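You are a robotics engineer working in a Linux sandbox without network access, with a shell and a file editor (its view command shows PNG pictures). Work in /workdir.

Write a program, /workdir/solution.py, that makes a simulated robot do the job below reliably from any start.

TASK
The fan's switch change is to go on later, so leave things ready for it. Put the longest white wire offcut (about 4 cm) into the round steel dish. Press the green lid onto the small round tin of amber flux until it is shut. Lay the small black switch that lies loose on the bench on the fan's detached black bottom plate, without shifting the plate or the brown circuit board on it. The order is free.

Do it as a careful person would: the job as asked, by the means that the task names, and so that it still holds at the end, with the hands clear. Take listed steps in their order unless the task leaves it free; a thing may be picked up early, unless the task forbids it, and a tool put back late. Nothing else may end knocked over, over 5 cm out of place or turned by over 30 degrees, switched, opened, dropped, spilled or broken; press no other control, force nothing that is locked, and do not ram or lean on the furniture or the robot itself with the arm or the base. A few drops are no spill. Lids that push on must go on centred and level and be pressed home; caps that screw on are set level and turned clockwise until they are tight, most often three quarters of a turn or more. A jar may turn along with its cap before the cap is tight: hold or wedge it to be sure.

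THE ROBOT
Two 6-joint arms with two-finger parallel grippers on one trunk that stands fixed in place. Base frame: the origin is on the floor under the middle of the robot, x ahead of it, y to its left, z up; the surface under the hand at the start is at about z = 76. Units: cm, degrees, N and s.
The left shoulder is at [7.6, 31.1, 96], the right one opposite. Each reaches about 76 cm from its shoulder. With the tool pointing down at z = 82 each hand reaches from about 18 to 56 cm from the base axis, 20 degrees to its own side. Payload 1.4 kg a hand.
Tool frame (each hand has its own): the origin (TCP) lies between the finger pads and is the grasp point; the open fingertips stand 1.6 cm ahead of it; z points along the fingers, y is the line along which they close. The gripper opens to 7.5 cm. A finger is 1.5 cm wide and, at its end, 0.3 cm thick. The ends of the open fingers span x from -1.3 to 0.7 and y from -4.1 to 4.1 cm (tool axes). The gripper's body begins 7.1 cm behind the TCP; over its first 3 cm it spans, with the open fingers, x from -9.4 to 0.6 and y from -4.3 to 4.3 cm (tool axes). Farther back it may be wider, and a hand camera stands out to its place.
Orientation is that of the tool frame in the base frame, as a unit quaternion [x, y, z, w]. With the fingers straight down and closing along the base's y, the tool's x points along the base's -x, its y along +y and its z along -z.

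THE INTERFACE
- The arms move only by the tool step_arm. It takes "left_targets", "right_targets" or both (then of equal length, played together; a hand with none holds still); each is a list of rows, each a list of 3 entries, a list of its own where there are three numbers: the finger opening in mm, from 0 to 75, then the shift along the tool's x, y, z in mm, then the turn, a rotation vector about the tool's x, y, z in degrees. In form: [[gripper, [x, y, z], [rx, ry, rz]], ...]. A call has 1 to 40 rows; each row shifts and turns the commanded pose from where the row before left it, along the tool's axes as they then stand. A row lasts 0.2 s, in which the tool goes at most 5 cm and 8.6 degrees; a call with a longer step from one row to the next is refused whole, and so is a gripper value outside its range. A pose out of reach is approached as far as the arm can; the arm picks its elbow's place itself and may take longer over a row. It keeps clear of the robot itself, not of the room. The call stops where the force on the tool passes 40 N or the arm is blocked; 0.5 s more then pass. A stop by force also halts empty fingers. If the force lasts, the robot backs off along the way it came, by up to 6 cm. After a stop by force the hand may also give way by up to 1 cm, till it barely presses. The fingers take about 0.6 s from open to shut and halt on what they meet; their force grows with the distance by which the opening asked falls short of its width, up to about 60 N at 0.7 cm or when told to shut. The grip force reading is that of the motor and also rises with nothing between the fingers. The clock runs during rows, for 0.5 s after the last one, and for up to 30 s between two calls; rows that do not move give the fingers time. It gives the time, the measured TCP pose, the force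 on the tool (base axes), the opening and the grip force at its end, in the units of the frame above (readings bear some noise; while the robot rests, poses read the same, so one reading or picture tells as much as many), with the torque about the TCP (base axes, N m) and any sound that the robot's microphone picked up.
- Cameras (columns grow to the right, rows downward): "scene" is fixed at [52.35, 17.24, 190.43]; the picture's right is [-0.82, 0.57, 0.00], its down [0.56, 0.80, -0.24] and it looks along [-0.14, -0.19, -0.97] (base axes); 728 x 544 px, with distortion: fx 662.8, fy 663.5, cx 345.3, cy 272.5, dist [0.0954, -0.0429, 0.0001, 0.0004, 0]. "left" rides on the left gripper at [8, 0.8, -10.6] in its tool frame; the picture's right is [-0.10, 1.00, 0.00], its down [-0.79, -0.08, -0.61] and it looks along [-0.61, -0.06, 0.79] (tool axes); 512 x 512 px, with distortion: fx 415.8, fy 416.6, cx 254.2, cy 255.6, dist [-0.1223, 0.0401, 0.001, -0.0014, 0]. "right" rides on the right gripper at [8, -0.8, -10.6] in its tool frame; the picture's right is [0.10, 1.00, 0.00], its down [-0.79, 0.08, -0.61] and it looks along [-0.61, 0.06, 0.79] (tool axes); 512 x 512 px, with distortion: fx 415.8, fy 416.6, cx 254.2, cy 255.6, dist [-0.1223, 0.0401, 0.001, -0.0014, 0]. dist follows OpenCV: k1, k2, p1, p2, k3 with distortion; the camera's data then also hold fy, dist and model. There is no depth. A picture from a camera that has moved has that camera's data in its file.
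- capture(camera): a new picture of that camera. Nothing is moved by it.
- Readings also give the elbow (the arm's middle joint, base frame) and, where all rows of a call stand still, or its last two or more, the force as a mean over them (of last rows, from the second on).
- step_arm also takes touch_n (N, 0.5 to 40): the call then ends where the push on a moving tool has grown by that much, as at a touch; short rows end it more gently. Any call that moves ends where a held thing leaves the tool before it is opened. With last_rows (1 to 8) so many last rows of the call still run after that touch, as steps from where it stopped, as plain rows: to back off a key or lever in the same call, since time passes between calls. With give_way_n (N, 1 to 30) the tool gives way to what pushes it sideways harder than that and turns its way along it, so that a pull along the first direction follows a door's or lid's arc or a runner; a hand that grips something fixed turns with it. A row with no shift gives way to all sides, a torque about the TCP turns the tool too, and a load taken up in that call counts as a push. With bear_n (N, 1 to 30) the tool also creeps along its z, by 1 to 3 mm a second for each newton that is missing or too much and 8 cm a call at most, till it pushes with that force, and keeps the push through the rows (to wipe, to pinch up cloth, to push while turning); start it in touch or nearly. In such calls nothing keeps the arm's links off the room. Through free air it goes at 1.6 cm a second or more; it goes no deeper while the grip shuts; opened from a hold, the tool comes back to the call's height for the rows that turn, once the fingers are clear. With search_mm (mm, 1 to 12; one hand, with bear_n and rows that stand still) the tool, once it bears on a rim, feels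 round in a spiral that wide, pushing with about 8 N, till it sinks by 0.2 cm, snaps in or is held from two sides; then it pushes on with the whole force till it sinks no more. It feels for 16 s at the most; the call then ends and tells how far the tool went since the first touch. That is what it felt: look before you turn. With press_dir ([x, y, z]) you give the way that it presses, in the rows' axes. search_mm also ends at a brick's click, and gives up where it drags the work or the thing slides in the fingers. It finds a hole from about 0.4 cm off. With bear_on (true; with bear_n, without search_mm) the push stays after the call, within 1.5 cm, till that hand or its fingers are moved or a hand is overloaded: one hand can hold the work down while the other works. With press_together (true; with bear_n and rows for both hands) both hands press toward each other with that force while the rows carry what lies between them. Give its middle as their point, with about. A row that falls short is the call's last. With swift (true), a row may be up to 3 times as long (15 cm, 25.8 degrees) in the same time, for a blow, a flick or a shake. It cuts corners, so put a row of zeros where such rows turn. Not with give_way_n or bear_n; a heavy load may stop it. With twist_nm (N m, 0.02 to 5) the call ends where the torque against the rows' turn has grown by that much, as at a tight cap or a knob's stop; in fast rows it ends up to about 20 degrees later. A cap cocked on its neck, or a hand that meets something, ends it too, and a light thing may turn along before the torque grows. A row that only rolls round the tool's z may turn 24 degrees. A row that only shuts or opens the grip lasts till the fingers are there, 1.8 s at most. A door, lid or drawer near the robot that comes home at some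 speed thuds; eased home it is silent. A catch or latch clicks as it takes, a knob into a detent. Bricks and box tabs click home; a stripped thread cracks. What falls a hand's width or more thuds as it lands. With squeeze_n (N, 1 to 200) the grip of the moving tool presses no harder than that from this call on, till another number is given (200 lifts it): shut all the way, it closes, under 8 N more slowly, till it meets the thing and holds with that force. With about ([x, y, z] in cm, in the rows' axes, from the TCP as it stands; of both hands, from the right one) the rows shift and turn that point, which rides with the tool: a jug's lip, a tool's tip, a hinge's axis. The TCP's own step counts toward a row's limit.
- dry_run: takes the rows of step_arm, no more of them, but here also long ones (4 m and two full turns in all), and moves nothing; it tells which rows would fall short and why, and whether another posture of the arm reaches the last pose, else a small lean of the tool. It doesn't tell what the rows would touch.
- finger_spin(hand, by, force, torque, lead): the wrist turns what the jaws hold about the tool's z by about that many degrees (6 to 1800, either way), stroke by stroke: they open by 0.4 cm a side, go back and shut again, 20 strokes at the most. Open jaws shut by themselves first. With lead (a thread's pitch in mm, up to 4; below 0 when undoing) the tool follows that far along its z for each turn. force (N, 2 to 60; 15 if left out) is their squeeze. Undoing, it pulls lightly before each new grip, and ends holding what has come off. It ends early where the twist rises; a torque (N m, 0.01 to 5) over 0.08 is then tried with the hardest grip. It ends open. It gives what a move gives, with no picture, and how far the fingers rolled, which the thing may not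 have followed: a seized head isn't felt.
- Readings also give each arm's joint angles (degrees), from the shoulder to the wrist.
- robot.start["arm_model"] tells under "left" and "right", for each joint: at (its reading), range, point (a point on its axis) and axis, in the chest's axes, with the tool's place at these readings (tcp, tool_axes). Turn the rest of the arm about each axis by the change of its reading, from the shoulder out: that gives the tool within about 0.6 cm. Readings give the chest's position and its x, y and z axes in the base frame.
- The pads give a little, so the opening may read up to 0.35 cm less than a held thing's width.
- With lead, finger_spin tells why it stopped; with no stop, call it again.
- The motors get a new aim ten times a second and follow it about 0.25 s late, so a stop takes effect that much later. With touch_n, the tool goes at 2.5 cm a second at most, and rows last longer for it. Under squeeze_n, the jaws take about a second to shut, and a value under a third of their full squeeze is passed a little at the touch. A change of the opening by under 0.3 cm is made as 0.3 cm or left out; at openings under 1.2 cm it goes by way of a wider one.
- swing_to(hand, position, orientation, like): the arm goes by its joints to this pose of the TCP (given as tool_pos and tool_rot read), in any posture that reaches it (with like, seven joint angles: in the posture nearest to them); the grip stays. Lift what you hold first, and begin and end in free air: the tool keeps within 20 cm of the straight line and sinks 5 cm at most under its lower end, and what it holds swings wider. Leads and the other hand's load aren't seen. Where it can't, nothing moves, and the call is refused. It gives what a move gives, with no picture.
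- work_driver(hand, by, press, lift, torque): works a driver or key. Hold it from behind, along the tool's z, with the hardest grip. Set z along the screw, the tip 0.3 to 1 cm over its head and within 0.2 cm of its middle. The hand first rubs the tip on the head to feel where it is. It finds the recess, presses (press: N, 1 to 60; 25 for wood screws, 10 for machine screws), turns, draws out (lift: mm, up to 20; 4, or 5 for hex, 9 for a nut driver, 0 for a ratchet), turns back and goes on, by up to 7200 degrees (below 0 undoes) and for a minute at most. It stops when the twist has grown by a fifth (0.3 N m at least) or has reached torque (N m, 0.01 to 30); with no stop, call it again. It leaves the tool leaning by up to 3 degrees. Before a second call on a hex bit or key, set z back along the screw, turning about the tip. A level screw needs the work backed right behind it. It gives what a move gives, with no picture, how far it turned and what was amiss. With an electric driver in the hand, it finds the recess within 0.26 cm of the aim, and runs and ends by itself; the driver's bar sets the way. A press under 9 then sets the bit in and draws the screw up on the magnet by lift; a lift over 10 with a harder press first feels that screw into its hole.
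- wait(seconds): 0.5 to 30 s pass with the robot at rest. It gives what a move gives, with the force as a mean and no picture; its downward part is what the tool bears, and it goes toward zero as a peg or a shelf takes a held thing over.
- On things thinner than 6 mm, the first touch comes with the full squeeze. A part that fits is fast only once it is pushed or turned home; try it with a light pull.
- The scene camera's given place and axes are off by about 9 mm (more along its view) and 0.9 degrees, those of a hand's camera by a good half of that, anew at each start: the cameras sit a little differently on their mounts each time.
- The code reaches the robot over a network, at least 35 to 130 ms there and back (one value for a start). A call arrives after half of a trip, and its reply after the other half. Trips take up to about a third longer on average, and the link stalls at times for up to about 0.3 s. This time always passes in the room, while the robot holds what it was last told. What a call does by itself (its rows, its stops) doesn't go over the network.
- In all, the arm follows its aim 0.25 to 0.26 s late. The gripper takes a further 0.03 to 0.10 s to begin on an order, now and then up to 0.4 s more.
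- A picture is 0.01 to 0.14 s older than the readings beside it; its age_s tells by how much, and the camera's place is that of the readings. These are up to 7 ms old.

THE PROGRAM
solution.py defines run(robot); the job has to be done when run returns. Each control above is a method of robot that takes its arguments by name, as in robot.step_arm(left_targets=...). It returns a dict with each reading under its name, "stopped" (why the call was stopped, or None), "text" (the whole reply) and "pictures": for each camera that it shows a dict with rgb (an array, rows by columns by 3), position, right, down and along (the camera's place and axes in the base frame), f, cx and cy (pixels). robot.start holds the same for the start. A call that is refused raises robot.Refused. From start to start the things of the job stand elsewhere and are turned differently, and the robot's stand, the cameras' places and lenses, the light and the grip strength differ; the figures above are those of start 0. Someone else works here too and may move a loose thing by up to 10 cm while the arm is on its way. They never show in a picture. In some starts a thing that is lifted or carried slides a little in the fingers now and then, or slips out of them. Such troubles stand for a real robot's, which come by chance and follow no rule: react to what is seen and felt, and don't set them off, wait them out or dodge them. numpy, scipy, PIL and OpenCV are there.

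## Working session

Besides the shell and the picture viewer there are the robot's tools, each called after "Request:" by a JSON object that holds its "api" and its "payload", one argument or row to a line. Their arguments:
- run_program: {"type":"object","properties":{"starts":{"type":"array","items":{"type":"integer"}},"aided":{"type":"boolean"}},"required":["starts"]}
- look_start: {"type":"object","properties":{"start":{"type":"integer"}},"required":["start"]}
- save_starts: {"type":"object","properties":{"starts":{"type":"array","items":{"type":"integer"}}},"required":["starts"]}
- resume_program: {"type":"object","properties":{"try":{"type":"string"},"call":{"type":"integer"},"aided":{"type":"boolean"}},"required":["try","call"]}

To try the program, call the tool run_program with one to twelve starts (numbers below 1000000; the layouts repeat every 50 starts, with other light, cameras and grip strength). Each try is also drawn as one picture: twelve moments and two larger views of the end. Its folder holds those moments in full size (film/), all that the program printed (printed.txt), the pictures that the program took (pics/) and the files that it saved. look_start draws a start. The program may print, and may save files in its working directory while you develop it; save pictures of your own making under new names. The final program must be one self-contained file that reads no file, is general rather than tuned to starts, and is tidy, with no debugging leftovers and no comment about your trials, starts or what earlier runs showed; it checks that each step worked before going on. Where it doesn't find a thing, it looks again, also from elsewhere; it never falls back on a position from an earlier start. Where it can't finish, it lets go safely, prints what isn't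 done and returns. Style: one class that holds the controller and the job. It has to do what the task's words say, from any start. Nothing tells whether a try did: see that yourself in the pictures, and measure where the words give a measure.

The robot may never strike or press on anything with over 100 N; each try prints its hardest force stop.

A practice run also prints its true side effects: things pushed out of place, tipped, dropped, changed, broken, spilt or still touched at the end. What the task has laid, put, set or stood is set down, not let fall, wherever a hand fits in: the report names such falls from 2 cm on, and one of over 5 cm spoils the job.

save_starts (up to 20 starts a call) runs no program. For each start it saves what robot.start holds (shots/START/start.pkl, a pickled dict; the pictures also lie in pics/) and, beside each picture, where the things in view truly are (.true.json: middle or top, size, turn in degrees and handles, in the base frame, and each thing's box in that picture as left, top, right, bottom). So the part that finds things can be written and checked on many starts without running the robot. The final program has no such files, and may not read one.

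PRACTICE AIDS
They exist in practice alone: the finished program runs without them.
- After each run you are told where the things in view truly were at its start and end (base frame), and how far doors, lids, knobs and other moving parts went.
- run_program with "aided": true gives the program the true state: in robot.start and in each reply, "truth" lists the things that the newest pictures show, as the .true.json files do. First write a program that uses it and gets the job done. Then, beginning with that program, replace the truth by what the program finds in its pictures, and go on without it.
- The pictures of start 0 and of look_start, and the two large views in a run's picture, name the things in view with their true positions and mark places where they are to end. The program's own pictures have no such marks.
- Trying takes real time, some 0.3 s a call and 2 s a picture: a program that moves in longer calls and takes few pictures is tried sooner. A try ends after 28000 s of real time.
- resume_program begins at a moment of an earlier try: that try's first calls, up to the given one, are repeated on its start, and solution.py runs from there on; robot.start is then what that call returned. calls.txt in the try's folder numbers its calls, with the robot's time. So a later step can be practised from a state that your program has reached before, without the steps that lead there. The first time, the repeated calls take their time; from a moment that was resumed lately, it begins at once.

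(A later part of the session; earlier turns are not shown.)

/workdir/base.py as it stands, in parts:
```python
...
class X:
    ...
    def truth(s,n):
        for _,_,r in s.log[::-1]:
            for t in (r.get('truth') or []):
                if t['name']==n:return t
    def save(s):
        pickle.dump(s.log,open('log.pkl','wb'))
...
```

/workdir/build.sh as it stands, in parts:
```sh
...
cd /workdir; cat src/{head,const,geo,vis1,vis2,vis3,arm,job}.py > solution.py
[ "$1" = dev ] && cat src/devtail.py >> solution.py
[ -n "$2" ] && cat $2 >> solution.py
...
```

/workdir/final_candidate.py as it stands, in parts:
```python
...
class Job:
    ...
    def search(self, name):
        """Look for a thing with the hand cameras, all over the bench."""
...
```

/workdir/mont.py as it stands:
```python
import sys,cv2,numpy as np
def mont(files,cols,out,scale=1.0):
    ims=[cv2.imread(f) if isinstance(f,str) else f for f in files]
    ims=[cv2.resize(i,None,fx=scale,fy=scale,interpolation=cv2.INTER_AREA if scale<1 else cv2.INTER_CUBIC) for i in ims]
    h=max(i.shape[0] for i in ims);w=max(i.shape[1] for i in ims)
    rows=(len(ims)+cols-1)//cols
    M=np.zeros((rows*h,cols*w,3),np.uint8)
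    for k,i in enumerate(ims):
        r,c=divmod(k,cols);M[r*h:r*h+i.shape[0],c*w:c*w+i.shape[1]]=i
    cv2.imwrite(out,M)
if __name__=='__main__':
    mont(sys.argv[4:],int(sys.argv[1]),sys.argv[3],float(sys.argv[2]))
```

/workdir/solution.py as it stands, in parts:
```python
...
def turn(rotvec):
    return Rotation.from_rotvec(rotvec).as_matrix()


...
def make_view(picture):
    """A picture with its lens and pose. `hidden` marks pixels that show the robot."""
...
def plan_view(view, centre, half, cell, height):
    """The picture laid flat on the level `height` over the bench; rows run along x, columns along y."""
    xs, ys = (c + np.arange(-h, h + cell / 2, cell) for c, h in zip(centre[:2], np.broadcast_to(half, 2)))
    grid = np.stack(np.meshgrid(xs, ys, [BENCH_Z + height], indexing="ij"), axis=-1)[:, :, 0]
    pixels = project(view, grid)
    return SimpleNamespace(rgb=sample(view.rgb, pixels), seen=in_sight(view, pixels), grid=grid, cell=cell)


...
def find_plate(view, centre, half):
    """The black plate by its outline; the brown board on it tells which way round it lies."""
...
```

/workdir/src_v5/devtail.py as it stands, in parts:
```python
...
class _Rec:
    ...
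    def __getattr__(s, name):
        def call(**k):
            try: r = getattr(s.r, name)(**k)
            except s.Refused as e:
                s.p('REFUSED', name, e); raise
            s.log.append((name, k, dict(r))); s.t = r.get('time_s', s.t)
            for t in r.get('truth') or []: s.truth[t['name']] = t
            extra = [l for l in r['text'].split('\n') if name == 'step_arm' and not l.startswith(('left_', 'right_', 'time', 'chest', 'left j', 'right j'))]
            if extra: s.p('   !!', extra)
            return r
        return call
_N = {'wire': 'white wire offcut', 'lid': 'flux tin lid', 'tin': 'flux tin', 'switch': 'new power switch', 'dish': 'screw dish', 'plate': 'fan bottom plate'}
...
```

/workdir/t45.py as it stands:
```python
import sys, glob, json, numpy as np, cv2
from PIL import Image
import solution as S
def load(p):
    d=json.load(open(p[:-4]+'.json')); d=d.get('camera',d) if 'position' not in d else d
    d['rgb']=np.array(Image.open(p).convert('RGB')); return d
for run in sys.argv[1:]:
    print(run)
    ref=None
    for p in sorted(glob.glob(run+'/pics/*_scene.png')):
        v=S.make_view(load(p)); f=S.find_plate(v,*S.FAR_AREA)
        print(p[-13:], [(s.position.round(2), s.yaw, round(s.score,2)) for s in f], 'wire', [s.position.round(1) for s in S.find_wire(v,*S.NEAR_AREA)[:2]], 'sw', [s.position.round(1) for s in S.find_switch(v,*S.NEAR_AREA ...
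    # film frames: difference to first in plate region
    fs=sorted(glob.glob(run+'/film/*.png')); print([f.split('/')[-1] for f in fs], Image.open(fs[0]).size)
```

```bash
cd /workdir && python3 - <<'EOF'
from PIL import Image
def sheet(paths,out,cols=4,size=400):
    ims=[Image.open(p).convert('RGB') for p in paths]
    rows=(len(ims)+cols-1)//cols
    W=Image.new('RGB',(cols*size,rows*size))
    for i,im in enumerate(ims): W.paste(im.resize((size,size)),((i%cols)*size,(i//cols)*size))
    W.save(out)
r='runs/028_start45/pics/'
sc=Image.open(r+'004_scene.png').convert('RGB').crop((60,300,460,544)).resize((1200,732),Image.LANCZOS); sc.save('v/s45_scene.png')
sheet([r+n+'_left.png' for n in ('008','010','012','015')],'v/s45.png')
r='runs/028_start42/pics/'
sheet([r+n+'_right.png' for n in ('062','065','067','069','083','085','107','127')],'v/s42.png')
EOF
sed -n 84,112p runs/028_start42/calls.txt | tr '\n' ';'
```

```text
84 89.1 s step_arm;85 89.9 s step_arm;86 90.8 s step_arm;87 92.0 s step_arm;88 94.2 s step_arm;89 95.6 s step_arm;90 98.4 s step_arm;91 98.4 s capture;92 100.5 s step_arm;93 101.4 s step_arm;94 102.2 s step_arm;95 102.9 s step_arm;96 103.7 s step_arm;97 104.5 s step_arm;98 105.2 s step_arm;99 106.0 s step_arm;100 107.0 s step_arm;101 107.7 s step_arm;102 108.5 s step_arm;103 109.2 s step_arm;104 110.0 s step_arm;105 111.1 s step_arm;106 112.5 s step_arm;107 113.4 s step_arm;108 113.5 s capture;109 117.0 s step_arm;110 121.5 s step_arm;111 121.6 s capture;112 127.2 s step_arm;
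```

View /workdir/v/s45_scene.png

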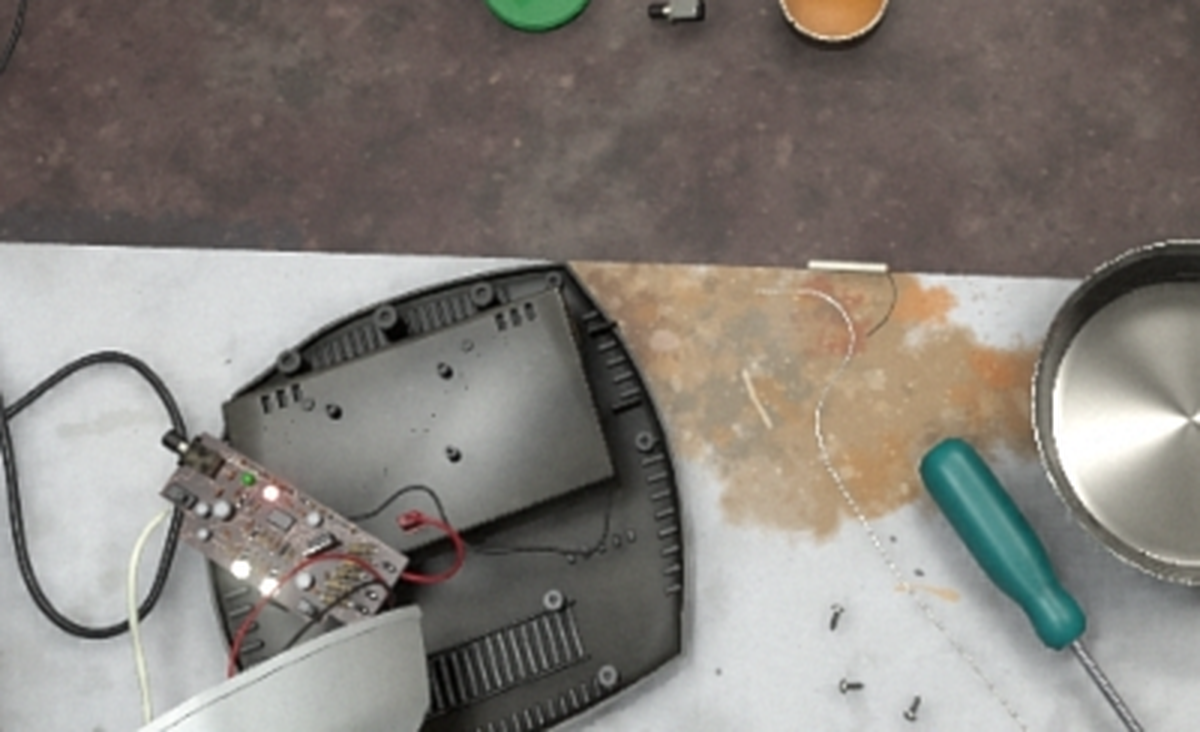

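View /workdir/v/s45.png

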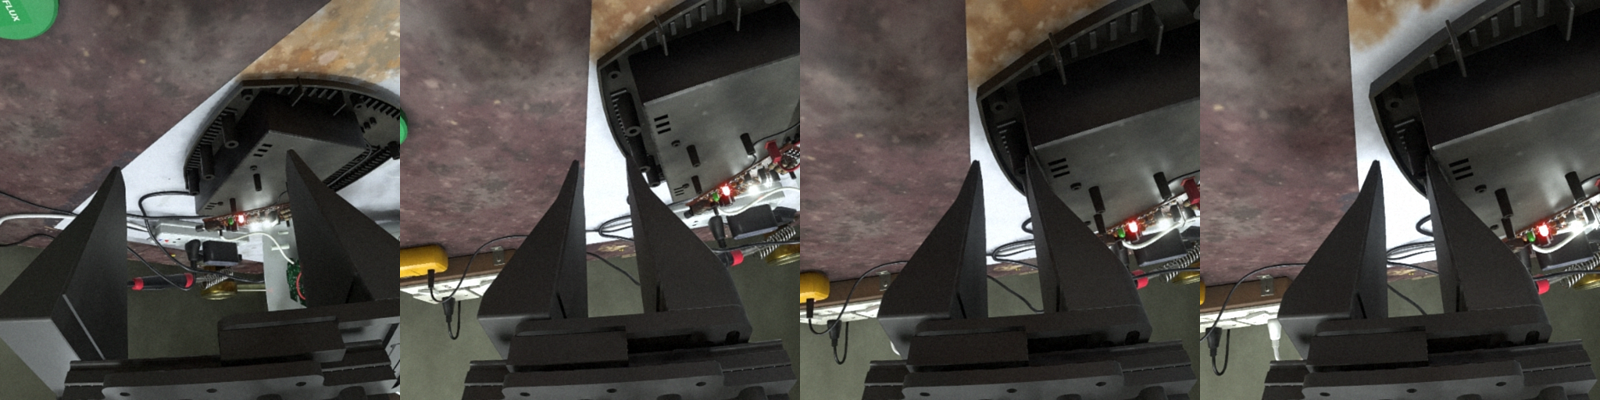

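View /workdir/v/s42.png

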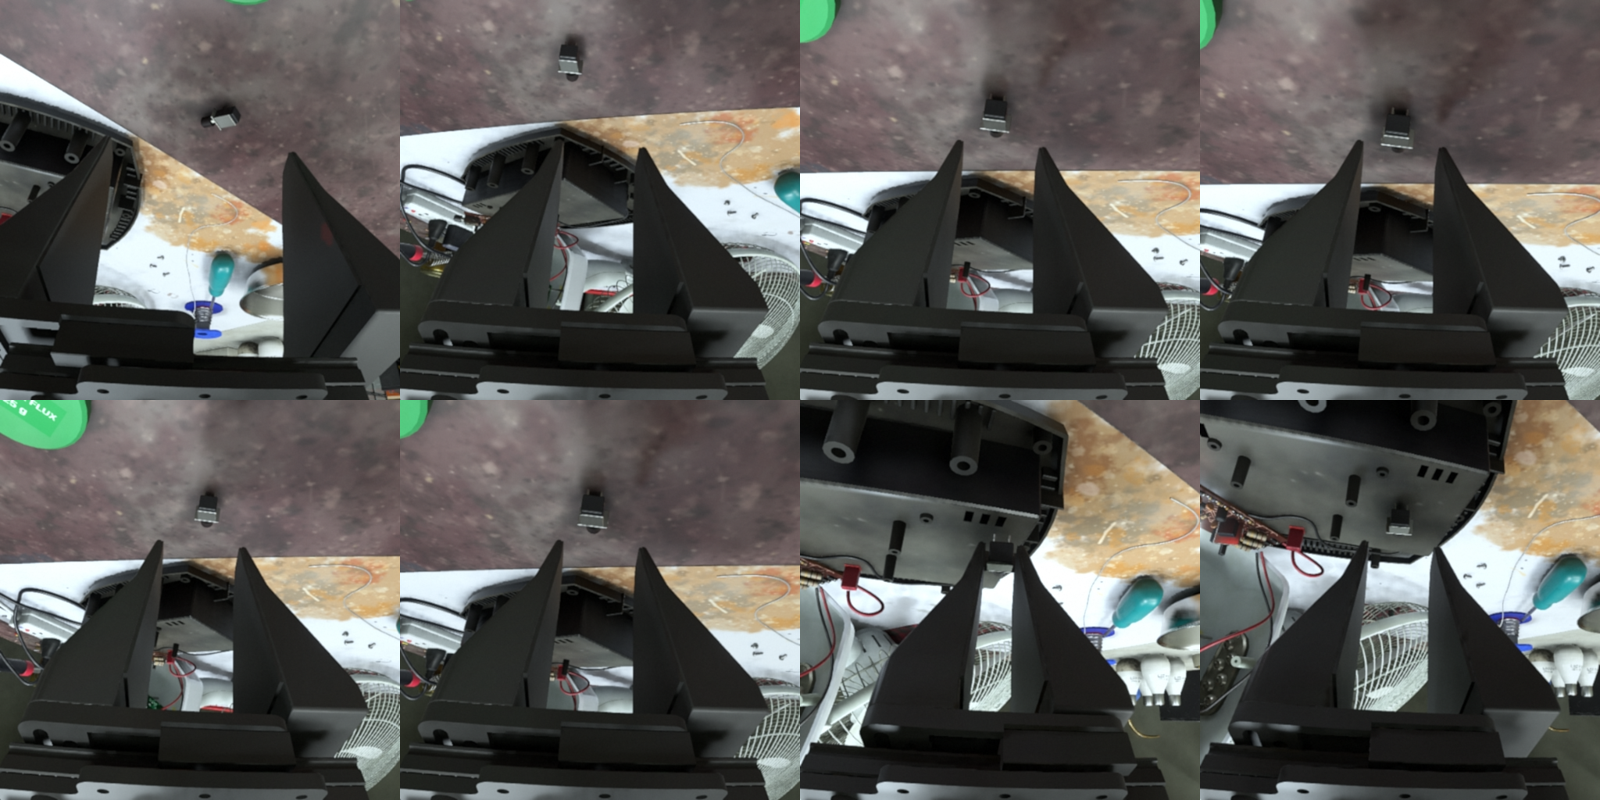

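```bash
cd /workdir && python3 - <<'EOF'
p='src/devtail.py'
s=open(p).read()
s=s.replace("""            for t in r.get('truth') or []: s.truth[t['name']] = t
""","""            for t in r.get('truth') or []:
                o = s.truth.get(t['name'])
                if o and t['name'] in ('fan bottom plate', 'fan control board', 'screw dish') and (o['centre'] != t['centre'] or o['yaw'] != t['yaw']): s.p('   MOVED', t['name'], t['centre'], t['yaw'], t['tilt'])
                s.truth[t['name']] = t
""")
open(p,'w').write(s)
EOF
./build.sh dev
cat > t46.py <<'EOF'
import sys, glob, json, numpy as np, cv2
from PIL import Image
import solution as S
from t45 import load
def shift(run):
    ps=sorted(glob.glob(run+'/pics/*_scene.png'))
    if len(ps)<3: return None
    a,b=S.make_view(load(ps[1])),S.make_view(load(ps[-1]))
    f=S.find_plate(a,*S.FAR_AREA)
    if not f: return None
    c=f[0].position
    pa,pb=(S.plan_view(v,c,11,0.1,2.0) for v in (a,b))
    ga,gb=(cv2.GaussianBlur(np.log(p.rgb.mean(2)+20).astype(np.float32),(0,0),1.5) for p in (pa,pb))
    loc=(pa.grid-c)@S.turn(np.radians(f[0].yaw)*S.UP)
    m=((np.abs(loc[...,:2]).max(-1)<10.3)&(np.hypot(loc[...,0],loc[...,1])<12.6)&(loc[...,1]>-2)&pa.seen&(np.hypot(loc[...,0]+3.5,loc[...,1]-4.6)>2.8)).astype(np.uint8)
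    try: cc,W=cv2.findTransformECC(ga,gb,np.eye(2,3,dtype=np.float32),cv2.MOTION_EUCLIDEAN,(3,100,1e-6),m,1)
    except Exception as e: return 'fail'
    mid=np.array([110,110,1.]); d=(W@mid-mid[:2])*0.1
    return round(float(np.hypot(*d)),2), round(float(np.degrees(np.arcsin(W[1,0]))),1), round(cc,2)
if __name__=='__main__':
    n=0
    for run in sorted(glob.glob(sys.argv[1])):
        r=shift(run)
        if r is None: continue
        n+=1
        if r=='fail' or r[0]>0.04 or abs(r[1])>0.25: print(run,r)
    print(n,'runs')
EOF
sed -i 's/^for run in sys.argv\[1:\]:/for run in (sys.argv[1:] if __name__=="__main__" else []):/' t45.py
python3 t46.py 'runs/0*'
```

```text
runs/009_start0 (0.05, -0.1, 0.98)
runs/010_start11 (0.07, -0.0, 0.98)
runs/010_start9 (0.05, 0.0, 0.96)
runs/013_start13 (0.04, 0.4, 0.97)
runs/013_start18 (0.05, -0.0, 0.98)
runs/014_start24 (0.06, -0.0, 0.97)
runs/015_start26 (0.05, 0.0, 0.99)
runs/016_start31 (0.06, 0.2, 1.0)
runs/017_start26 (0.06, 0.1, 0.99)
runs/019_start32 (1.05, 2.7, 0.97)
runs/021_start59 (0.05, -0.0, 0.97)
runs/023_start66 (0.05, 0.0, 0.97)
runs/028_start42 (0.48, 2.3, 0.98)
runs/028_start45 (1.59, -3.0, 0.98)
105 runs
```

Request:
{"api": "run_program", "payload": {
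  "starts": [42],
  "aided": true
}}

```text
start 42: the program ran to its end; ended at 188 s after 182 calls; force stops 0; side effects: none; picture: runs/029_start42/film.png
truly, at the start (base frame, cm): white wire offcut middle [45.3, 13.6, 76.2], turned 21.0 degrees; screw dish middle [60.0, 27.0, 78.1], turned -90.0 degrees; flux tin lid middle [39.0, -5.2, 76.4], turned 30.0 degrees; flux tin middle [40.2, 23.4, 76.9], turned -98.0 degrees; new power switch middle [46.9, 1.1, 76.7], turned -17.0 degrees; fan bottom plate middle [65.4, -6.4, 78.7], turned -68.0 degrees; torch charging plug middle [33.8, -30.1, 79.7], turned -90.0 degrees; torch slider middle [28.1, -30.5, 79.2], slid to 0.0 (shut 0.0, open 0.7); new power switch button middle [48.4, 0.7, 76.4], slid to -0.0 (shut 0.0, open 0.3); yellow torch middle [29.9, -30.5, 77.5], turned -90.0 degrees; soldering iron switch middle [29.9, -38.5, 80.0], turned to -12.0 degrees (shut -12.0, open 12.0); teal cross screwdriver middle [69.3, 21.2, 77.4], turned 38.0 degrees; red meter lead middle [55.3, 45.4, 76.3]; power strip switch middle [39.0, -38.5, 80.0], turned to 12.0 degrees (shut -12.0, open 12.0); solder wire middle [69.8, 17.5, 76.7]; worn power switch button middle [63.1, -17.8, 80.7], slid to -0.0 (shut 0.0, open 0.3)
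truly, at the end (base frame, cm): white wire offcut middle [59.0, 27.1, 77.6], turned -2.0 degrees; screw dish middle [60.0, 27.0, 78.1], turned -90.0 degrees; flux tin lid middle [40.3, 23.4, 77.6], turned 78.0 degrees; flux tin middle [40.3, 23.4, 76.9], turned -96.0 degrees; new power switch middle [60.8, -2.9, 80.7], turned 31.0 degrees; fan bottom plate middle [65.5, -6.4, 78.7], turned -69.0 degrees; soldering iron plug middle [30.3, -45.8, 81.0], turned -90.0 degrees; soldering iron switch middle [29.9, -38.5, 80.0], turned to -12.0 degrees (shut -12.0, open 12.0); power strip plug middle [39.3, -45.8, 81.0], turned -90.0 degrees; power strip switch middle [39.0, -38.5, 80.0], turned to 12.0 degrees (shut -12.0, open 12.0); torch slider middle [28.1, -30.5, 79.2], slid to 0.0 (shut 0.0, open 0.7); torch charging plug middle [33.8, -30.1, 79.7], turned -90.0 degrees; yellow torch middle [29.9, -30.5, 77.5], turned -90.0 degrees; power strip cord middle [49.5, -38.5, 79.0]; soldering iron cord middle [41.4, -49.6, 66.2]; red meter lead middle [55.3, 45.4, 76.3]
truly, parts that move: torch slider slides from 0 (shut) to 7 (open) mm: 0 at the start, 0 to 0 on the way, 0 at the end; new power switch button slides from 0 (shut) to 3 (open) mm: -0 at the start, -0 to -0 on the way, -0 at the end; soldering iron switch turns from -12 (shut) to 12 (open) degrees: -12 at the start, -12 to -12 on the way, -12 at the end; power strip switch turns from -12 (shut) to 12 (open) degrees: 12 at the start, 12 to 12 on the way, 12 at the end; worn power switch button slides from 0 (shut) to 3 (open) mm: -0 at the start, -0 to -0 on the way, -0 at the end; fan speed slider slides from 0 (shut) to 5 (open) mm: 0 at the start, 0 to 0 on the way, 0 at the end; night lamp slider slides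 from 0 (shut) to 5 (open) mm: 0 at the start, 0 to 0 on the way, 0 at the end
Done.
[] t 187.7 calls 183 real 145
```

```bash
cd /workdir && grep -n "MOVED" runs/029_start42/trace.txt; awk '{print}' runs/029_start42/trace.txt | sed -n '/stow_wire/,/lay_switch/p' | cut -c1-210; echo; grep -n "MOVED\|XX\|sight plate\|lower right\|release right" runs/019_start32/trace.txt | cut -c1-200; tail -20 runs/019_start32/solution.py | cut -c1-160 | head -30
```

```text
39:  95.2 #87    MOVED fan bottom plate [65.5, -6.4, 78.7] -69.0 0
40:  95.2 #87    MOVED fan control board [66.9, -12.9, 80.7] -119.0 0
  45.6 #46 stow_wire -> None 
  50.8 #48 tidy_up -> None 
  50.8 #49 survey -> None plate [65.6 -5.9 76. ] y21 s0.75; dish [60.6 27.6 76. ] y0 s0.77; lid [39.2 -4.6 76. ] y0 s0.42; tin [40.6 24.  76. ] y0 s1.01; switch [47.8  1.4 76. ] y0 s0.14
  50.8 #49 choose right switch [47.8  1.4 85. ] .. .. -> <37,20,-0> tip [ 25.06 -48.07  98.43] lag 0.03 w 7.50 F -1.2
  57.5 #52 sight switch view 7.00 -> [48.93  4.6  76.  ] y-20 s0.45  TRUE [46.9, 1.1, 76.7] y-17.0 t16
  57.5 #52 choose left plate [63.14 -0.36 80.  ] .. .. -> <-28,40,0> tip [25.07 47.98 98.17] lag -0.23 w 7.50 F 0.2
  57.5 #52 choose right switch [48.93  4.6  76.  ] .. .. -> <-20,30,0> tip [44.72 -1.07 85.65] lag 0.65 w 7.50 F 2.0
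  65.4 #54 sight switch view 2.50 -> [48.3   2.89 76.  ] y-15 s0.40  TRUE [46.9, 1.1, 76.7] y-17.0 t16
  66.8 #56 sight switch view 2.50 -> [47.67  2.67 76.  ] y-20 s0.38  TRUE [46.9, 1.1, 76.7] y-17.0 t16
  68.0 #58 sight switch view 2.50 -> [47.9   2.49 76.  ] y-25 s0.39  TRUE [46.9, 1.1, 76.7] y-17.0 t16
  74.2 #66 lower right [47.9   2.49 76.  ] 1.50 -> True tip [48.02  2.61 77.54] lag 1.14 w 3.15 F 4.5
  74.2 #66 sight switch view 2.50 -> [46.19  3.12 76.  ] y-25 s0.36  TRUE [46.9, 1.1, 76.7] y-17.0 t16
  76.8 #69 sight switch view 2.50 -> [47.45  3.25 76.  ] y-15 s0.43  TRUE [46.9, 1.1, 76.7] y-17.0 t16
  78.2 #71 sight switch view 2.50 -> [47.04  2.8  76.  ] y-20 s0.36  TRUE [46.9, 1.1, 76.7] y-17.0 t16
  86.8 #82 lower right [47.04  2.8  77.1 ] 1.50 -> True tip [47.08  2.8  77.6 ] lag 0.85 w 3.15 F 4.2
  86.8 #82 sight switch view 2.50 -> [46.95  2.85 76.  ] y-20 s0.36  TRUE [46.9, 1.1, 76.7] y-17.0 t16
  92.3 #86 pick right switch .. -> None tip [46.92  2.59 79.65] lag -0.99 w 1.31 F -2.1
  92.3 #86 choose right plate [63.14  1.06 80.  ] .. .. -> <29,40,-0> tip [46.92  2.59 79.65] lag -0.99 w 1.31 F -2.1
  95.2 #87    MOVED fan bottom plate [65.5, -6.4, 78.7] -69.0 0
  95.2 #87    MOVED fan control board [66.9, -12.9, 80.7] -119.0 0
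  95.2 #87 carry right [59.18 -1.09 83.3 ] <29,40,-0> -> None tip [59.   -1.23 83.7 ] lag 0.40 w 1.31 F -0.5
  95.2 #88 sight plate view 5.00 -> [65.95 -4.56 77.5 ] y24 s0.64  TRUE [65.5, -6.4, 78.7] y-69.0 t0
  97.3 #89 carry right [60.88 -1.78 84.7 ] <29,40,-0> -> None tip [60.97 -1.6  85.35] lag 0.65 w 1.31 F -0.8
 105.0 #99 lower right [60.88 -1.78 81.5 ] 1.50 -> True tip [61.3  -1.68 82.21] lag 1.68 w 1.31 F 3.4
 108.2 #102 release right -> None tip [60.53 -2.06 83.53] lag -1.50 w 2.72 F -2.8
 108.2 #102 set_down right [60.88 -1.78 81.5 ] <29,40,-0> -> None tip [60.53 -2.06 83.53] lag -1.50 w 2.72 F -2.8
 109.1 #104    match_switch [62.22 -0.96 76.  ] y-145 s0.42
 109.1 #104 confirm right switch plate -> None tip [59.01 -2.77 85.1 ] lag -0.90 w 2.72 F -0.2
 109.1 #104 lay_switch -> None 

13:  37.9 #30 XX carry Setback('INJECTED drop of wire')
23:  70.8 #55 lower right [36.93 -2.09 76.  ] 1.50 -> True tip [36.92 -2.1  76.43] lag 1.28 w 3.24 F 6.8
27:  83.1 #63 XX carry Setback('INJECTED drop of switch')
39: 126.7 #95 XX carry Setback('INJECTED drop of lid')
52: 156.1 #113 XX lower Setback('the hand met something on its way down')
82: 262.6 #223 XX choose OutOfReach('the right hand has no safe way to the switch')
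83: 262.6 #223 XX choose OutOfReach('the left hand has no safe way to the switch')
86: 262.6 #224 XX choose OutOfReach('the right hand has no safe way to the switch')
88: 269.8 #227 XX sight Setback("the switch isn't where it was")
91: 343.3 #248 XX search Setback("the switch wasn't found")
94: 343.3 #249 XX choose OutOfReach('the right hand has no safe way to the switch')
95: 343.3 #249 XX choose OutOfReach('the left hand has no safe way to the switch')
98: 343.3 #250 XX choose OutOfReach('the right hand has no safe way to the switch')
100: 350.4 #253 XX sight Setback("the switch isn't where it was")
103: 416.1 #274 XX search Setback("the switch wasn't found")
    finally:
        print(notes, 't', R.t, 'calls', len(R.log), 'real %.0f' % (time.time() - t0)); R.f.close(); pickle.dump(R.log, open('log.pkl', 'wb'))

# dev only: lets each thing go once during its first carry, to exercise the recovery
SHARE = 0.65
_carry, _dropped = Job.carry, set()
_bring = Job.bring
def _faulty(self, hand, tip, axes):
    name = self.load.name
    if name in _dropped or not getattr(self, '_bringing', 0): return _carry(self, hand, tip, axes)
    _dropped.add(name); start = self.aim[hand][0]
    mid = tip if SHARE == 1 else np.r_[(start + SHARE * (tip - start))[:2], start[2]]
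    _carry(self, hand, mid, axes if SHARE > .7 else self.aim[hand][1])
    self.grip(hand, min(7.5, self.width(hand) + 1.5)); self.grip(hand, 0.0)
    raise Setback('INJECTED drop of ' + name)
def _b(self, *a):
    self._bringing = 1
    try: return _bring(self, *a)
    finally: self._bringing = 0
Job.carry = _faulty; Job.bring = _b
```

```bash
cd /workdir
cat > t47.py <<'EOF'
import glob,re,pickle,numpy as np,sys
np.set_printoptions(precision=2,suppress=True,linewidth=200)
def vec(s): return np.array([float(x) for x in s.split()])
rows=[]; offs=[]
for run in sorted(glob.glob('runs/0*')):
    if int(run[5:8])<15: continue
    try: L=open(run+'/trace.txt').read().split('\n')
    except: continue
    sink=None; name=None; low=None; surv={}; first=set()
    for l in L:
        if ' survey ' in l:
            surv={m[0]:vec(m[1]) for m in re.findall(r'(\w+) \[([^\]]*)\] y',l)}; first=set(['any'])
        m=re.search(r'sight (\w+) view 7.00 -> \[([^\]]*)\]',l)
        if m and 'any' in first and m[1] in surv:
            first=set(); d=(vec(m[2])-surv[m[1]])[:2]; offs.append((np.hypot(*d),run,m[1],d))
        m=re.search(r'lower (\w+) \[([^\]]*)\] ([\d.]+) -> True tip \[([^\]]*)\] lag (\S+)',l)
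        if m: low=(vec(m[2]),vec(m[4]))
        m=re.search(r' pick (\w+) (\w+)',l)
        if m and 'XX' not in l and low is not None: name=m[2]; sink=low[1][2]-76; ppos=low[1]; view=None
        m=re.search(r' carry (\w+) \[([^\]]*)\] <([^>]*)> -> None tip \[([^\]]*)\]',l)
        if m and view is None: view=(vec(m[2]),vec(m[4]),m[3])
        m=re.search(r' set_down (\w+) \[([^\]]*)\]',l)
        if m and 'XX' not in l and name in('wire','switch') and low[1][0]>48 and view:
            g=80.0 if name=='switch' else 77.5
            rows.append((name,sink,low[1][2]-g,view[1][2]-view[0][2],low[1][0],view[2],run))
for name in('wire','switch'):
    R=[r for r in rows if r[0]==name]; A=np.array([r[1:5] for r in R])
    print(name,len(A),'pick sink',np.percentile(A[:,0],[0,10,50,90,100]),'goal sink',np.percentile(A[:,1],[0,10,50,90,100]),'diff',np.percentile(A[:,1]-A[:,0],[0,10,50,90,100]),'lag at view',np.percentile(A[:,2],[0,10,50,90,100]),'corr',np.corrcoef(A[:,0],A[:,1])[0,1].round(2))
    for r in sorted(R,key=lambda r:-(r[2]-r[3]))[:5]: print('  ',np.array(r[1:5]),r[5:])
offs.sort(key=lambda o:-o[0]); print(len(offs),np.percentile([o[0] for o in offs],[10,50,90,97]))
for o in offs[:12]: print(round(o[0],1),o[1:])
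EOF
python3 t47.py
```

```text
wire 55 pick sink [-0.08  0.01  0.13  0.46  1.38] goal sink [-0.35  0.02  0.41  0.84  1.25] diff [-1.43 -0.12  0.26  0.48  1.19] lag at view [-1.25 -0.66  0.2   0.39  0.6 ] corr 0.13
   [ 1.36  1.21 -1.25 52.67] ('-1,12,-0', 'runs/020_start32')
   [ 0.19  0.79 -0.65 59.6 ] ('-9,28,0', 'runs/024_start19')
   [ 0.2   0.88 -0.44 54.81] ('-11,20,0', 'runs/016_start30')
   [ 0.28  0.55 -0.71 59.52] ('-9,24,-0', 'runs/027_start69')
   [ 0.51  0.56 -0.66 58.93] ('-3,24,0', 'runs/019_start31')
switch 56 pick sink [-0.4   0.04  0.3   0.74  1.6 ] goal sink [-0.48 -0.06  0.59  1.29  2.21] diff [-0.35 -0.14  0.3   0.6   0.72] lag at view [-1.03  0.    0.38  0.5   0.63] corr 0.88
   [ 1.6   2.21  0.4  61.3 ] ('29,40,-0', 'runs/029_start42')
   [ 0.63  0.88 -0.89 56.19] ('25,28,0', 'runs/019_start30')
   [ 0.32  0.61 -1.03 55.43] ('24,28,0', 'runs/023_start50')
   [ 0.11  0.43 -0.84 56.08] ('24,24,0', 'runs/015_start28')
   [ 0.44  1.   -0.25 56.25] ('25,28,-0', 'runs/020_start30')
134 [0.62 1.87 3.43 4.76]
15.5 ('runs/024_start23', 'wire', array([-0.19, 15.49]))
6.9 ('runs/023_start157', 'lid', array([-2.74, -6.34]))
5.1 ('runs/023_start112', 'lid', array([2.03, 4.63]))
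4.9 ('runs/023_start157', 'wire', array([-0.73, -4.82]))
4.8 ('runs/023_start112', 'switch', array([2.38, 4.12]))
4.2 ('runs/020_start30', 'lid', array([-1.43, -4.  ]))
3.9 ('runs/021_start80', 'lid', array([-1.58, -3.61]))
3.7 ('runs/021_start59', 'lid', array([-1.97, -3.15]))
3.6 ('runs/025_start107', 'lid', array([-0.48, -3.57]))
3.6 ('runs/025_start107', 'lid', array([-0.63, -3.5 ]))
3.5 ('runs/020_start32', 'switch', array([-0.56,  3.46]))
3.5 ('runs/023_start107', 'lid', array([-0.54, -3.43]))
```

Request:
{"api": "save_starts", "payload": {
  "starts": [40,41,42,43,44,45,46,47,48,49,95,145,195,245,295,92,142,192,90,91]
}}

```text
shots/40: start.pkl, pics/000_scene.true.json, pics/000_right.true.json, pics/000_left.true.json
shots/41: start.pkl, pics/000_scene.true.json, pics/000_right.true.json, pics/000_left.true.json
shots/42: start.pkl, pics/000_scene.true.json, pics/000_right.true.json, pics/000_left.true.json
shots/43: start.pkl, pics/000_scene.true.json, pics/000_right.true.json, pics/000_left.true.json
shots/44: start.pkl, pics/000_scene.true.json, pics/000_right.true.json, pics/000_left.true.json
shots/45: start.pkl, pics/000_scene.true.json, pics/000_right.true.json, pics/000_left.true.json
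shots/46: start.pkl, pics/000_scene.true.json, pics/000_right.true.json, pics/000_left.true.json
shots/47: start.pkl, pics/000_scene.true.json, pics/000_right.true.json, pics/000_left.true.json
shots/48: start.pkl, pics/000_scene.true.json, pics/000_right.true.json, pics/000_left.true.json
shots/49: start.pkl, pics/000_scene.true.json, pics/000_right.true.json, pics/000_left.true.json
shots/95: start.pkl, pics/000_scene.true.json, pics/000_right.true.json, pics/000_left.true.json
shots/145: start.pkl, pics/000_scene.true.json, pics/000_right.true.json, pics/000_left.true.json
shots/195: start.pkl, pics/000_scene.true.json, pics/000_right.true.json, pics/000_left.true.json
shots/245: start.pkl, pics/000_scene.true.json, pics/000_right.true.json, pics/000_left.true.json
shots/295: start.pkl, pics/000_scene.true.json, pics/000_right.true.json, pics/000_left.true.json
shots/92: start.pkl, pics/000_scene.true.json, pics/000_right.true.json, pics/000_left.true.json
shots/142: start.pkl, pics/000_scene.true.json, pics/000_right.true.json, pics/000_left.true.json
shots/192: start.pkl, pics/000_scene.true.json, pics/000_right.true.json, pics/000_left.true.json
shots/90: start.pkl, pics/000_scene.true.json, pics/000_right.true.json, pics/000_left.true.json
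shots/91: start.pkl, pics/000_scene.true.json, pics/000_right.true.json, pics/000_left.true.json
```

```bash
cd /workdir && ls shots | sort -n | tr '\n' ' '; ls shots/45 shots/45/pics; python3 -c "
import json;d=json.load(open('shots/45/pics/000_scene.true.json'));print(type(d), d[0] if isinstance(d,list) else list(d.items())[:2])"; sed -n 1,40p dev.py
```

```text
0 1 2 3 4 5 6 7 8 9 10 11 12 13 14 15 16 17 18 19 20 21 22 23 24 25 26 27 28 29 30 31 32 33 34 35 36 37 38 39 40 41 42 43 44 45 46 47 48 49 90 91 92 95 142 145 192 195 245 295 shots/45:
pics
start.pkl

shots/45/pics:
000_left.json
000_left.png
000_left.true.json
000_right.json
000_right.png
000_right.true.json
000_scene.json
000_scene.png
000_scene.true.json
<class 'dict'> [('time_s', 0.0), ('things', [{'name': 'white wire offcut', 'centre': [48.4, 6.1, 76.2], 'size': [3.7, 0.4, 0.4], 'yaw': 89.0, 'tilt': 0, 'foot_top_z': [76.0, 76.4], 'box': [330, 387, 359, 412]}, {'name': 'screw dish', 'centre': [55.0, 22.0, 78.1], 'size': [15.0, 14.6, 4.2], 'yaw': -90.0, 'tilt': 0, 'foot_top_z': [76.0, 80.2], 'box': [404, 380, 518, 496]}, {'name': 'flux tin lid', 'centre': [34.3, -9.9, 76.4], 'size': [5.8, 5.8, 0.8], 'yaw': -48.0, 'tilt': 0, 'foot_top_z': [76.0, 76.8], 'box': [220, 274, 259, 311]}, {'name': 'flux tin', 'centre': [34.9, 4.9, 76.9], 'size': [5.4, 5.4, 1.8], 'yaw': -171.0, 'tilt': 0, 'foot_top_z': [76.0, 77.8], 'box': [320, 279, 356, 317]}, {'name': 'new power switch', 'centre': [36.0, -2.2, 76.7], 'size': [1.6, 1.4, 1.2], 'yaw': -91.0, 'tilt': 16, 'foot_top_z': [75.9, 77.5], 'box': [283, 298, 295, 309]}, {'name': 'fan bottom plate', 'centre': [60.4, -11.4, 78.7], 'size': [20.8, 20.6, 5.4], 'yaw': -68.0, 'tilt': 0, 'foot_top_z': [76.0, 81.4], 'box': [127, 387, 290, 559]}, {'name': 'new power switch button', 'centre':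 [36.0, -3.8, 76.4], 'handles': [[36.0, -4.2, 76.3]], 'moves': 'slides', 'axis': [0.02, 0.96, 0.27], 'now': -0.0, 'shut_open': [0.0, 0.3], 'box': [276, 301, 283, 306]}, {'name': 'torch charging plug', 'centre': [28.8, -35.1, 79.7], 'size': [0.9, 0.9, 3.0], 'yaw': -90.0, 'tilt': 0, 'foot_top_z': [78.2, 81.2], 'box': [61, 236, 73, 247]}, {'name': 'torch slider', 'centre': [23.1, -35.5, 79.2], 'handles': [[23.1, -35.5, 79.5]], 'moves': 'slides', 'axis': [-1.0, 0.0, 0.0], 'now': 0.0, 'shut_open': [0.0, 0.7], 'box': [69, 206, 78, 213]}, {'name': 'yellow torch', 'centre': [24.9, -35.5, 77.5], 'size': [4.0, 10.5, 3.0], 'yaw': -90.0, 'tilt': 0, 'foot_top_z': [76.0, 79.0], 'box': [53, 190, 95, 260]}, {'name': 'worn power switch button', 'centre': [58.1, -22.8, 80.7], 'handles': [[57.9, -23.2, 80.7]], 'moves': 'slides', 'axis': [0.47, 0.88, 0.0], 'now': -0.0, 'shut_open': [0.0, 0.3], 'box': [113, 443, 123, 452]}, {'name': 'worn power switch', 'centre': [58.9, -21.4, 80.5], 'size': [1.6, 1.4, 1.2], 'yaw': -118.0, 'tilt': 0, 'foot_top_z': [79.9, 81.1], 'box': [119, 445, 135, 460]}, {'name': 'red battery connector', 'centre': [61.1, -12.2, 80.7], 'size': [0.8, 0.5, 1.3], 'yaw': -68.0, 'tilt': 0, 'foot_top_z': [80.1, 81.4], 'box': [192, 470, 201, 477]}, {'name': 'red battery wire', 'centre': [62.3, -11.0, 81.5], 'corners': [[63.3, -10.2, 80.9], [62.1, -9.9, 81.9], [61.1, -12.2, 81.5], [63.3, -12.4, 80.2]], 'top_z': 82.7, 'box': [194, 472, 215, 494]}, {'name': 'black battery wire', 'centre': [61.1, -8.9, 79.6], 'corners': [[61.0, -15.0, 80.2], [61.6, -4.2, 78.7], [59.3, -4.1, 78.2], [61.0, -15.0, 80.2]], 'top_z': 80.2, 'box': [176, 461, 264, 485]}, {'name': 'teal cross screwdriver', 'centre': [64.3, 16.2, 77.4], 'size': [18.3, 2.8, 2.8], 'yaw': 38.0, 'tilt': 0, 'foot_top_z': [76.0, 78.8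], 'box': [366, 446, 451, 557]}])]
import pickle,json,glob,sys
for f in ['head','const','geo','vis1']+[x for x in ['vis2','vis3','arm','job'] if glob.glob(f'src/{x}.py')]: exec(compile(open(f'/workdir/src/{f}.py').read(),f,'exec'))
from mont import mont
np.set_printoptions(precision=2,suppress=True,linewidth=200)
def tool(r,h):return np.array(r[h+'_tool_pos']),Rotation.from_quat(r[h+'_tool_rot']).as_matrix()
def mount(d,h):
    v=make_view(d['pictures'][h]);p,R=tool(d,h);v.place=R.T@(v.place-p);v.axes=R.T@v.axes
    return fit_camera_mount(v,d[h+'_gripper_width'])
def hview(pic,r,h,m):
    v=make_view(pic);p,R=tool(r,h);v.place=p+R@m.place;v.axes=R@m.axes;hide_gripper(v,p,R,r[h+'_gripper_width']);return v
def views(run):
    log=pickle.load(open(f'runs/{run}/log.pkl','rb'));d=log[0][2];M={h:mount(d,h)[0] for h in ['left','right']};last=dict(d)
    for n,k,r in log:
        last.update(r)
        if n=='capture' and k['camera']!='scene':
            h=k['camera'];v=hview(r['pictures'][h],last,h,M[h]);v.T={t['name']:t for t in r.get('truth',[])};v.p,v.R=tool(last,h);v.h=h;v.w=last[h+'_gripper_width'];v.q=np.array(last[h+'_joint angles']);yield v
def draw(v,*pts,s=2):
    im=v.rgb[...,::-1].copy();im[v.hidden>0]*=[1.5,1,1];im=cv2.resize(im.clip(0,255).astype(np.uint8),None,fx=s,fy=s,interpolation=cv2.INTER_CUBIC)
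    for P in pts:
        for u in np.reshape(P,(-1,2)):cv2.circle(im,(int((u[0]+.5)*s),int((u[1]+.5)*s)),1,(0,0,255),-1)
    return im
import re,functools
@functools.lru_cache(3)
def load(run):
    log=pickle.load(open(f'runs/{run}/log.pkl','rb'));return log,{h:mount(log[0][2],h)[0] for h in ['left','right']}
def call_view(run,i):
    log,M=load(run);last={};T={}
    for n,k,r in log[:i+1]:
        last.update(r);T.update({t['name']:t for t in r.get('truth') or []})
    h=k['camera'];v=hview(r['pictures'][h],last,h,M[h]);v.T=T;v.p,v.R=tool(last,h);v.tip=v.p+v.R@TIP;v.h=h;v.w=last[h+'_gripper_width'];return v
def calls(run,pat):
    return [(int(re.search(r'#(\d+)',l).group(1)),l) for l in open(f'runs/{run}/trace.txt') if re.search(pat,l)]
def runs(pat):return sorted(p.split('/')[1] for p in glob.glob(f'runs/{pat}/trace.txt'))
```

Request:
{"api": "save_starts", "payload": {
  "starts": [1000,1001,1002,1003,1004,1005,1006,1007,1008,1009,1010,1011,1012,1013,1014,1015,1016,1017,1018,1019]
}}

```text
shots/1000: start.pkl, pics/000_scene.true.json, pics/000_right.true.json, pics/000_left.true.json
shots/1001: start.pkl, pics/000_scene.true.json, pics/000_right.true.json, pics/000_left.true.json
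shots/1002: start.pkl, pics/000_scene.true.json, pics/000_right.true.json, pics/000_left.true.json
shots/1003: start.pkl, pics/000_scene.true.json, pics/000_right.true.json, pics/000_left.true.json
shots/1004: start.pkl, pics/000_scene.true.json, pics/000_right.true.json, pics/000_left.true.json
shots/1005: start.pkl, pics/000_scene.true.json, pics/000_right.true.json, pics/000_left.true.json
shots/1006: start.pkl, pics/000_scene.true.json, pics/000_right.true.json, pics/000_left.true.json
shots/1007: start.pkl, pics/000_scene.true.json, pics/000_right.true.json, pics/000_left.true.json
shots/1008: start.pkl, pics/000_scene.true.json, pics/000_right.true.json, pics/000_left.true.json
shots/1009: start.pkl, pics/000_scene.true.json, pics/000_right.true.json, pics/000_left.true.json
shots/1010: start.pkl, pics/000_scene.true.json, pics/000_right.true.json, pics/000_left.true.json
shots/1011: start.pkl, pics/000_scene.true.json, pics/000_right.true.json, pics/000_left.true.json
shots/1012: start.pkl, pics/000_scene.true.json, pics/000_right.true.json, pics/000_left.true.json
shots/1013: start.pkl, pics/000_scene.true.json, pics/000_right.true.json, pics/000_left.true.json
shots/1014: start.pkl, pics/000_scene.true.json, pics/000_right.true.json, pics/000_left.true.json
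shots/1015: start.pkl, pics/000_scene.true.json, pics/000_right.true.json, pics/000_left.true.json
shots/1016: start.pkl, pics/000_scene.true.json, pics/000_right.true.json, pics/000_left.true.json
shots/1017: start.pkl, pics/000_scene.true.json, pics/000_right.true.json, pics/000_left.true.json
shots/1018: start.pkl, pics/000_scene.true.json, pics/000_right.true.json, pics/000_left.true.json
shots/1019: start.pkl, pics/000_scene.true.json, pics/000_right.true.json, pics/000_left.true.json
```

Request:
{"api": "save_starts", "payload": {
  "starts": [1020,1021,1022,1023,1024,1025,1026,1027,1028,1029,1030,1031,1032,1033,1034,1035,1036,1037,1038,1039]
}}

```text
shots/1020: start.pkl, pics/000_scene.true.json, pics/000_right.true.json, pics/000_left.true.json
shots/1021: start.pkl, pics/000_scene.true.json, pics/000_right.true.json, pics/000_left.true.json
shots/1022: start.pkl, pics/000_scene.true.json, pics/000_right.true.json, pics/000_left.true.json
shots/1023: start.pkl, pics/000_scene.true.json, pics/000_right.true.json, pics/000_left.true.json
shots/1024: start.pkl, pics/000_scene.true.json, pics/000_right.true.json, pics/000_left.true.json
shots/1025: start.pkl, pics/000_scene.true.json, pics/000_right.true.json, pics/000_left.true.json
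shots/1026: start.pkl, pics/000_scene.true.json, pics/000_right.true.json, pics/000_left.true.json
shots/1027: start.pkl, pics/000_scene.true.json, pics/000_right.true.json, pics/000_left.true.json
shots/1028: start.pkl, pics/000_scene.true.json, pics/000_right.true.json, pics/000_left.true.json
shots/1029: start.pkl, pics/000_scene.true.json, pics/000_right.true.json, pics/000_left.true.json
shots/1030: start.pkl, pics/000_scene.true.json, pics/000_right.true.json, pics/000_left.true.json
shots/1031: start.pkl, pics/000_scene.true.json, pics/000_right.true.json, pics/000_left.true.json
shots/1032: start.pkl, pics/000_scene.true.json, pics/000_right.true.json, pics/000_left.true.json
shots/1033: start.pkl, pics/000_scene.true.json, pics/000_right.true.json, pics/000_left.true.json
shots/1034: start.pkl, pics/000_scene.true.json, pics/000_right.true.json, pics/000_left.true.json
shots/1035: start.pkl, pics/000_scene.true.json, pics/000_right.true.json, pics/000_left.true.json
shots/1036: start.pkl, pics/000_scene.true.json, pics/000_right.true.json, pics/000_left.true.json
shots/1037: start.pkl, pics/000_scene.true.json, pics/000_right.true.json, pics/000_left.true.json
shots/1038: start.pkl, pics/000_scene.true.json, pics/000_right.true.json, pics/000_left.true.json
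shots/1039: start.pkl, pics/000_scene.true.json, pics/000_right.true.json, pics/000_left.true.json
```

Request:
{"api": "save_starts", "payload": {
  "starts": [1040,1041,1042,1043,1044,1045,1046,1047,1048,1049,1050,1051,1052,1053,1054,1055,1056,1057,1058,1059]
}}

```text
shots/1040: start.pkl, pics/000_scene.true.json, pics/000_right.true.json, pics/000_left.true.json
shots/1041: start.pkl, pics/000_scene.true.json, pics/000_right.true.json, pics/000_left.true.json
shots/1042: start.pkl, pics/000_scene.true.json, pics/000_right.true.json, pics/000_left.true.json
shots/1043: start.pkl, pics/000_scene.true.json, pics/000_right.true.json, pics/000_left.true.json
shots/1044: start.pkl, pics/000_scene.true.json, pics/000_right.true.json, pics/000_left.true.json
shots/1045: start.pkl, pics/000_scene.true.json, pics/000_right.true.json, pics/000_left.true.json
shots/1046: start.pkl, pics/000_scene.true.json, pics/000_right.true.json, pics/000_left.true.json
shots/1047: start.pkl, pics/000_scene.true.json, pics/000_right.true.json, pics/000_left.true.json
shots/1048: start.pkl, pics/000_scene.true.json, pics/000_right.true.json, pics/000_left.true.json
shots/1049: start.pkl, pics/000_scene.true.json, pics/000_right.true.json, pics/000_left.true.json
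shots/1050: start.pkl, pics/000_scene.true.json, pics/000_right.true.json, pics/000_left.true.json
shots/1051: start.pkl, pics/000_scene.true.json, pics/000_right.true.json, pics/000_left.true.json
shots/1052: start.pkl, pics/000_scene.true.json, pics/000_right.true.json, pics/000_left.true.json
shots/1053: start.pkl, pics/000_scene.true.json, pics/000_right.true.json, pics/000_left.true.json
shots/1054: start.pkl, pics/000_scene.true.json, pics/000_right.true.json, pics/000_left.true.json
shots/1055: start.pkl, pics/000_scene.true.json, pics/000_right.true.json, pics/000_left.true.json
shots/1056: start.pkl, pics/000_scene.true.json, pics/000_right.true.json, pics/000_left.true.json
shots/1057: start.pkl, pics/000_scene.true.json, pics/000_right.true.json, pics/000_left.true.json
shots/1058: start.pkl, pics/000_scene.true.json, pics/000_right.true.json, pics/000_left.true.json
shots/1059: start.pkl, pics/000_scene.true.json, pics/000_right.true.json, pics/000_left.true.json
```

Request:
{"api": "save_starts", "payload": {
  "starts": [1060,1061,1062,1063,1064,1065,1066,1067,1068,1069,1070,1071,1072,1073,1074,1075,1076,1077,1078,1079]
}}

```text
shots/1060: start.pkl, pics/000_scene.true.json, pics/000_right.true.json, pics/000_left.true.json
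shots/1061: start.pkl, pics/000_scene.true.json, pics/000_right.true.json, pics/000_left.true.json
shots/1062: start.pkl, pics/000_scene.true.json, pics/000_right.true.json, pics/000_left.true.json
shots/1063: start.pkl, pics/000_scene.true.json, pics/000_right.true.json, pics/000_left.true.json
shots/1064: start.pkl, pics/000_scene.true.json, pics/000_right.true.json, pics/000_left.true.json
shots/1065: start.pkl, pics/000_scene.true.json, pics/000_right.true.json, pics/000_left.true.json
shots/1066: start.pkl, pics/000_scene.true.json, pics/000_right.true.json, pics/000_left.true.json
shots/1067: start.pkl, pics/000_scene.true.json, pics/000_right.true.json, pics/000_left.true.json
shots/1068: start.pkl, pics/000_scene.true.json, pics/000_right.true.json, pics/000_left.true.json
shots/1069: start.pkl, pics/000_scene.true.json, pics/000_right.true.json, pics/000_left.true.json
shots/1070: start.pkl, pics/000_scene.true.json, pics/000_right.true.json, pics/000_left.true.json
shots/1071: start.pkl, pics/000_scene.true.json, pics/000_right.true.json, pics/000_left.true.json
shots/1072: start.pkl, pics/000_scene.true.json, pics/000_right.true.json, pics/000_left.true.json
shots/1073: start.pkl, pics/000_scene.true.json, pics/000_right.true.json, pics/000_left.true.json
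shots/1074: start.pkl, pics/000_scene.true.json, pics/000_right.true.json, pics/000_left.true.json
shots/1075: start.pkl, pics/000_scene.true.json, pics/000_right.true.json, pics/000_left.true.json
shots/1076: start.pkl, pics/000_scene.true.json, pics/000_right.true.json, pics/000_left.true.json
shots/1077: start.pkl, pics/000_scene.true.json, pics/000_right.true.json, pics/000_left.true.json
shots/1078: start.pkl, pics/000_scene.true.json, pics/000_right.true.json, pics/000_left.true.json
shots/1079: start.pkl, pics/000_scene.true.json, pics/000_right.true.json, pics/000_left.true.json
```

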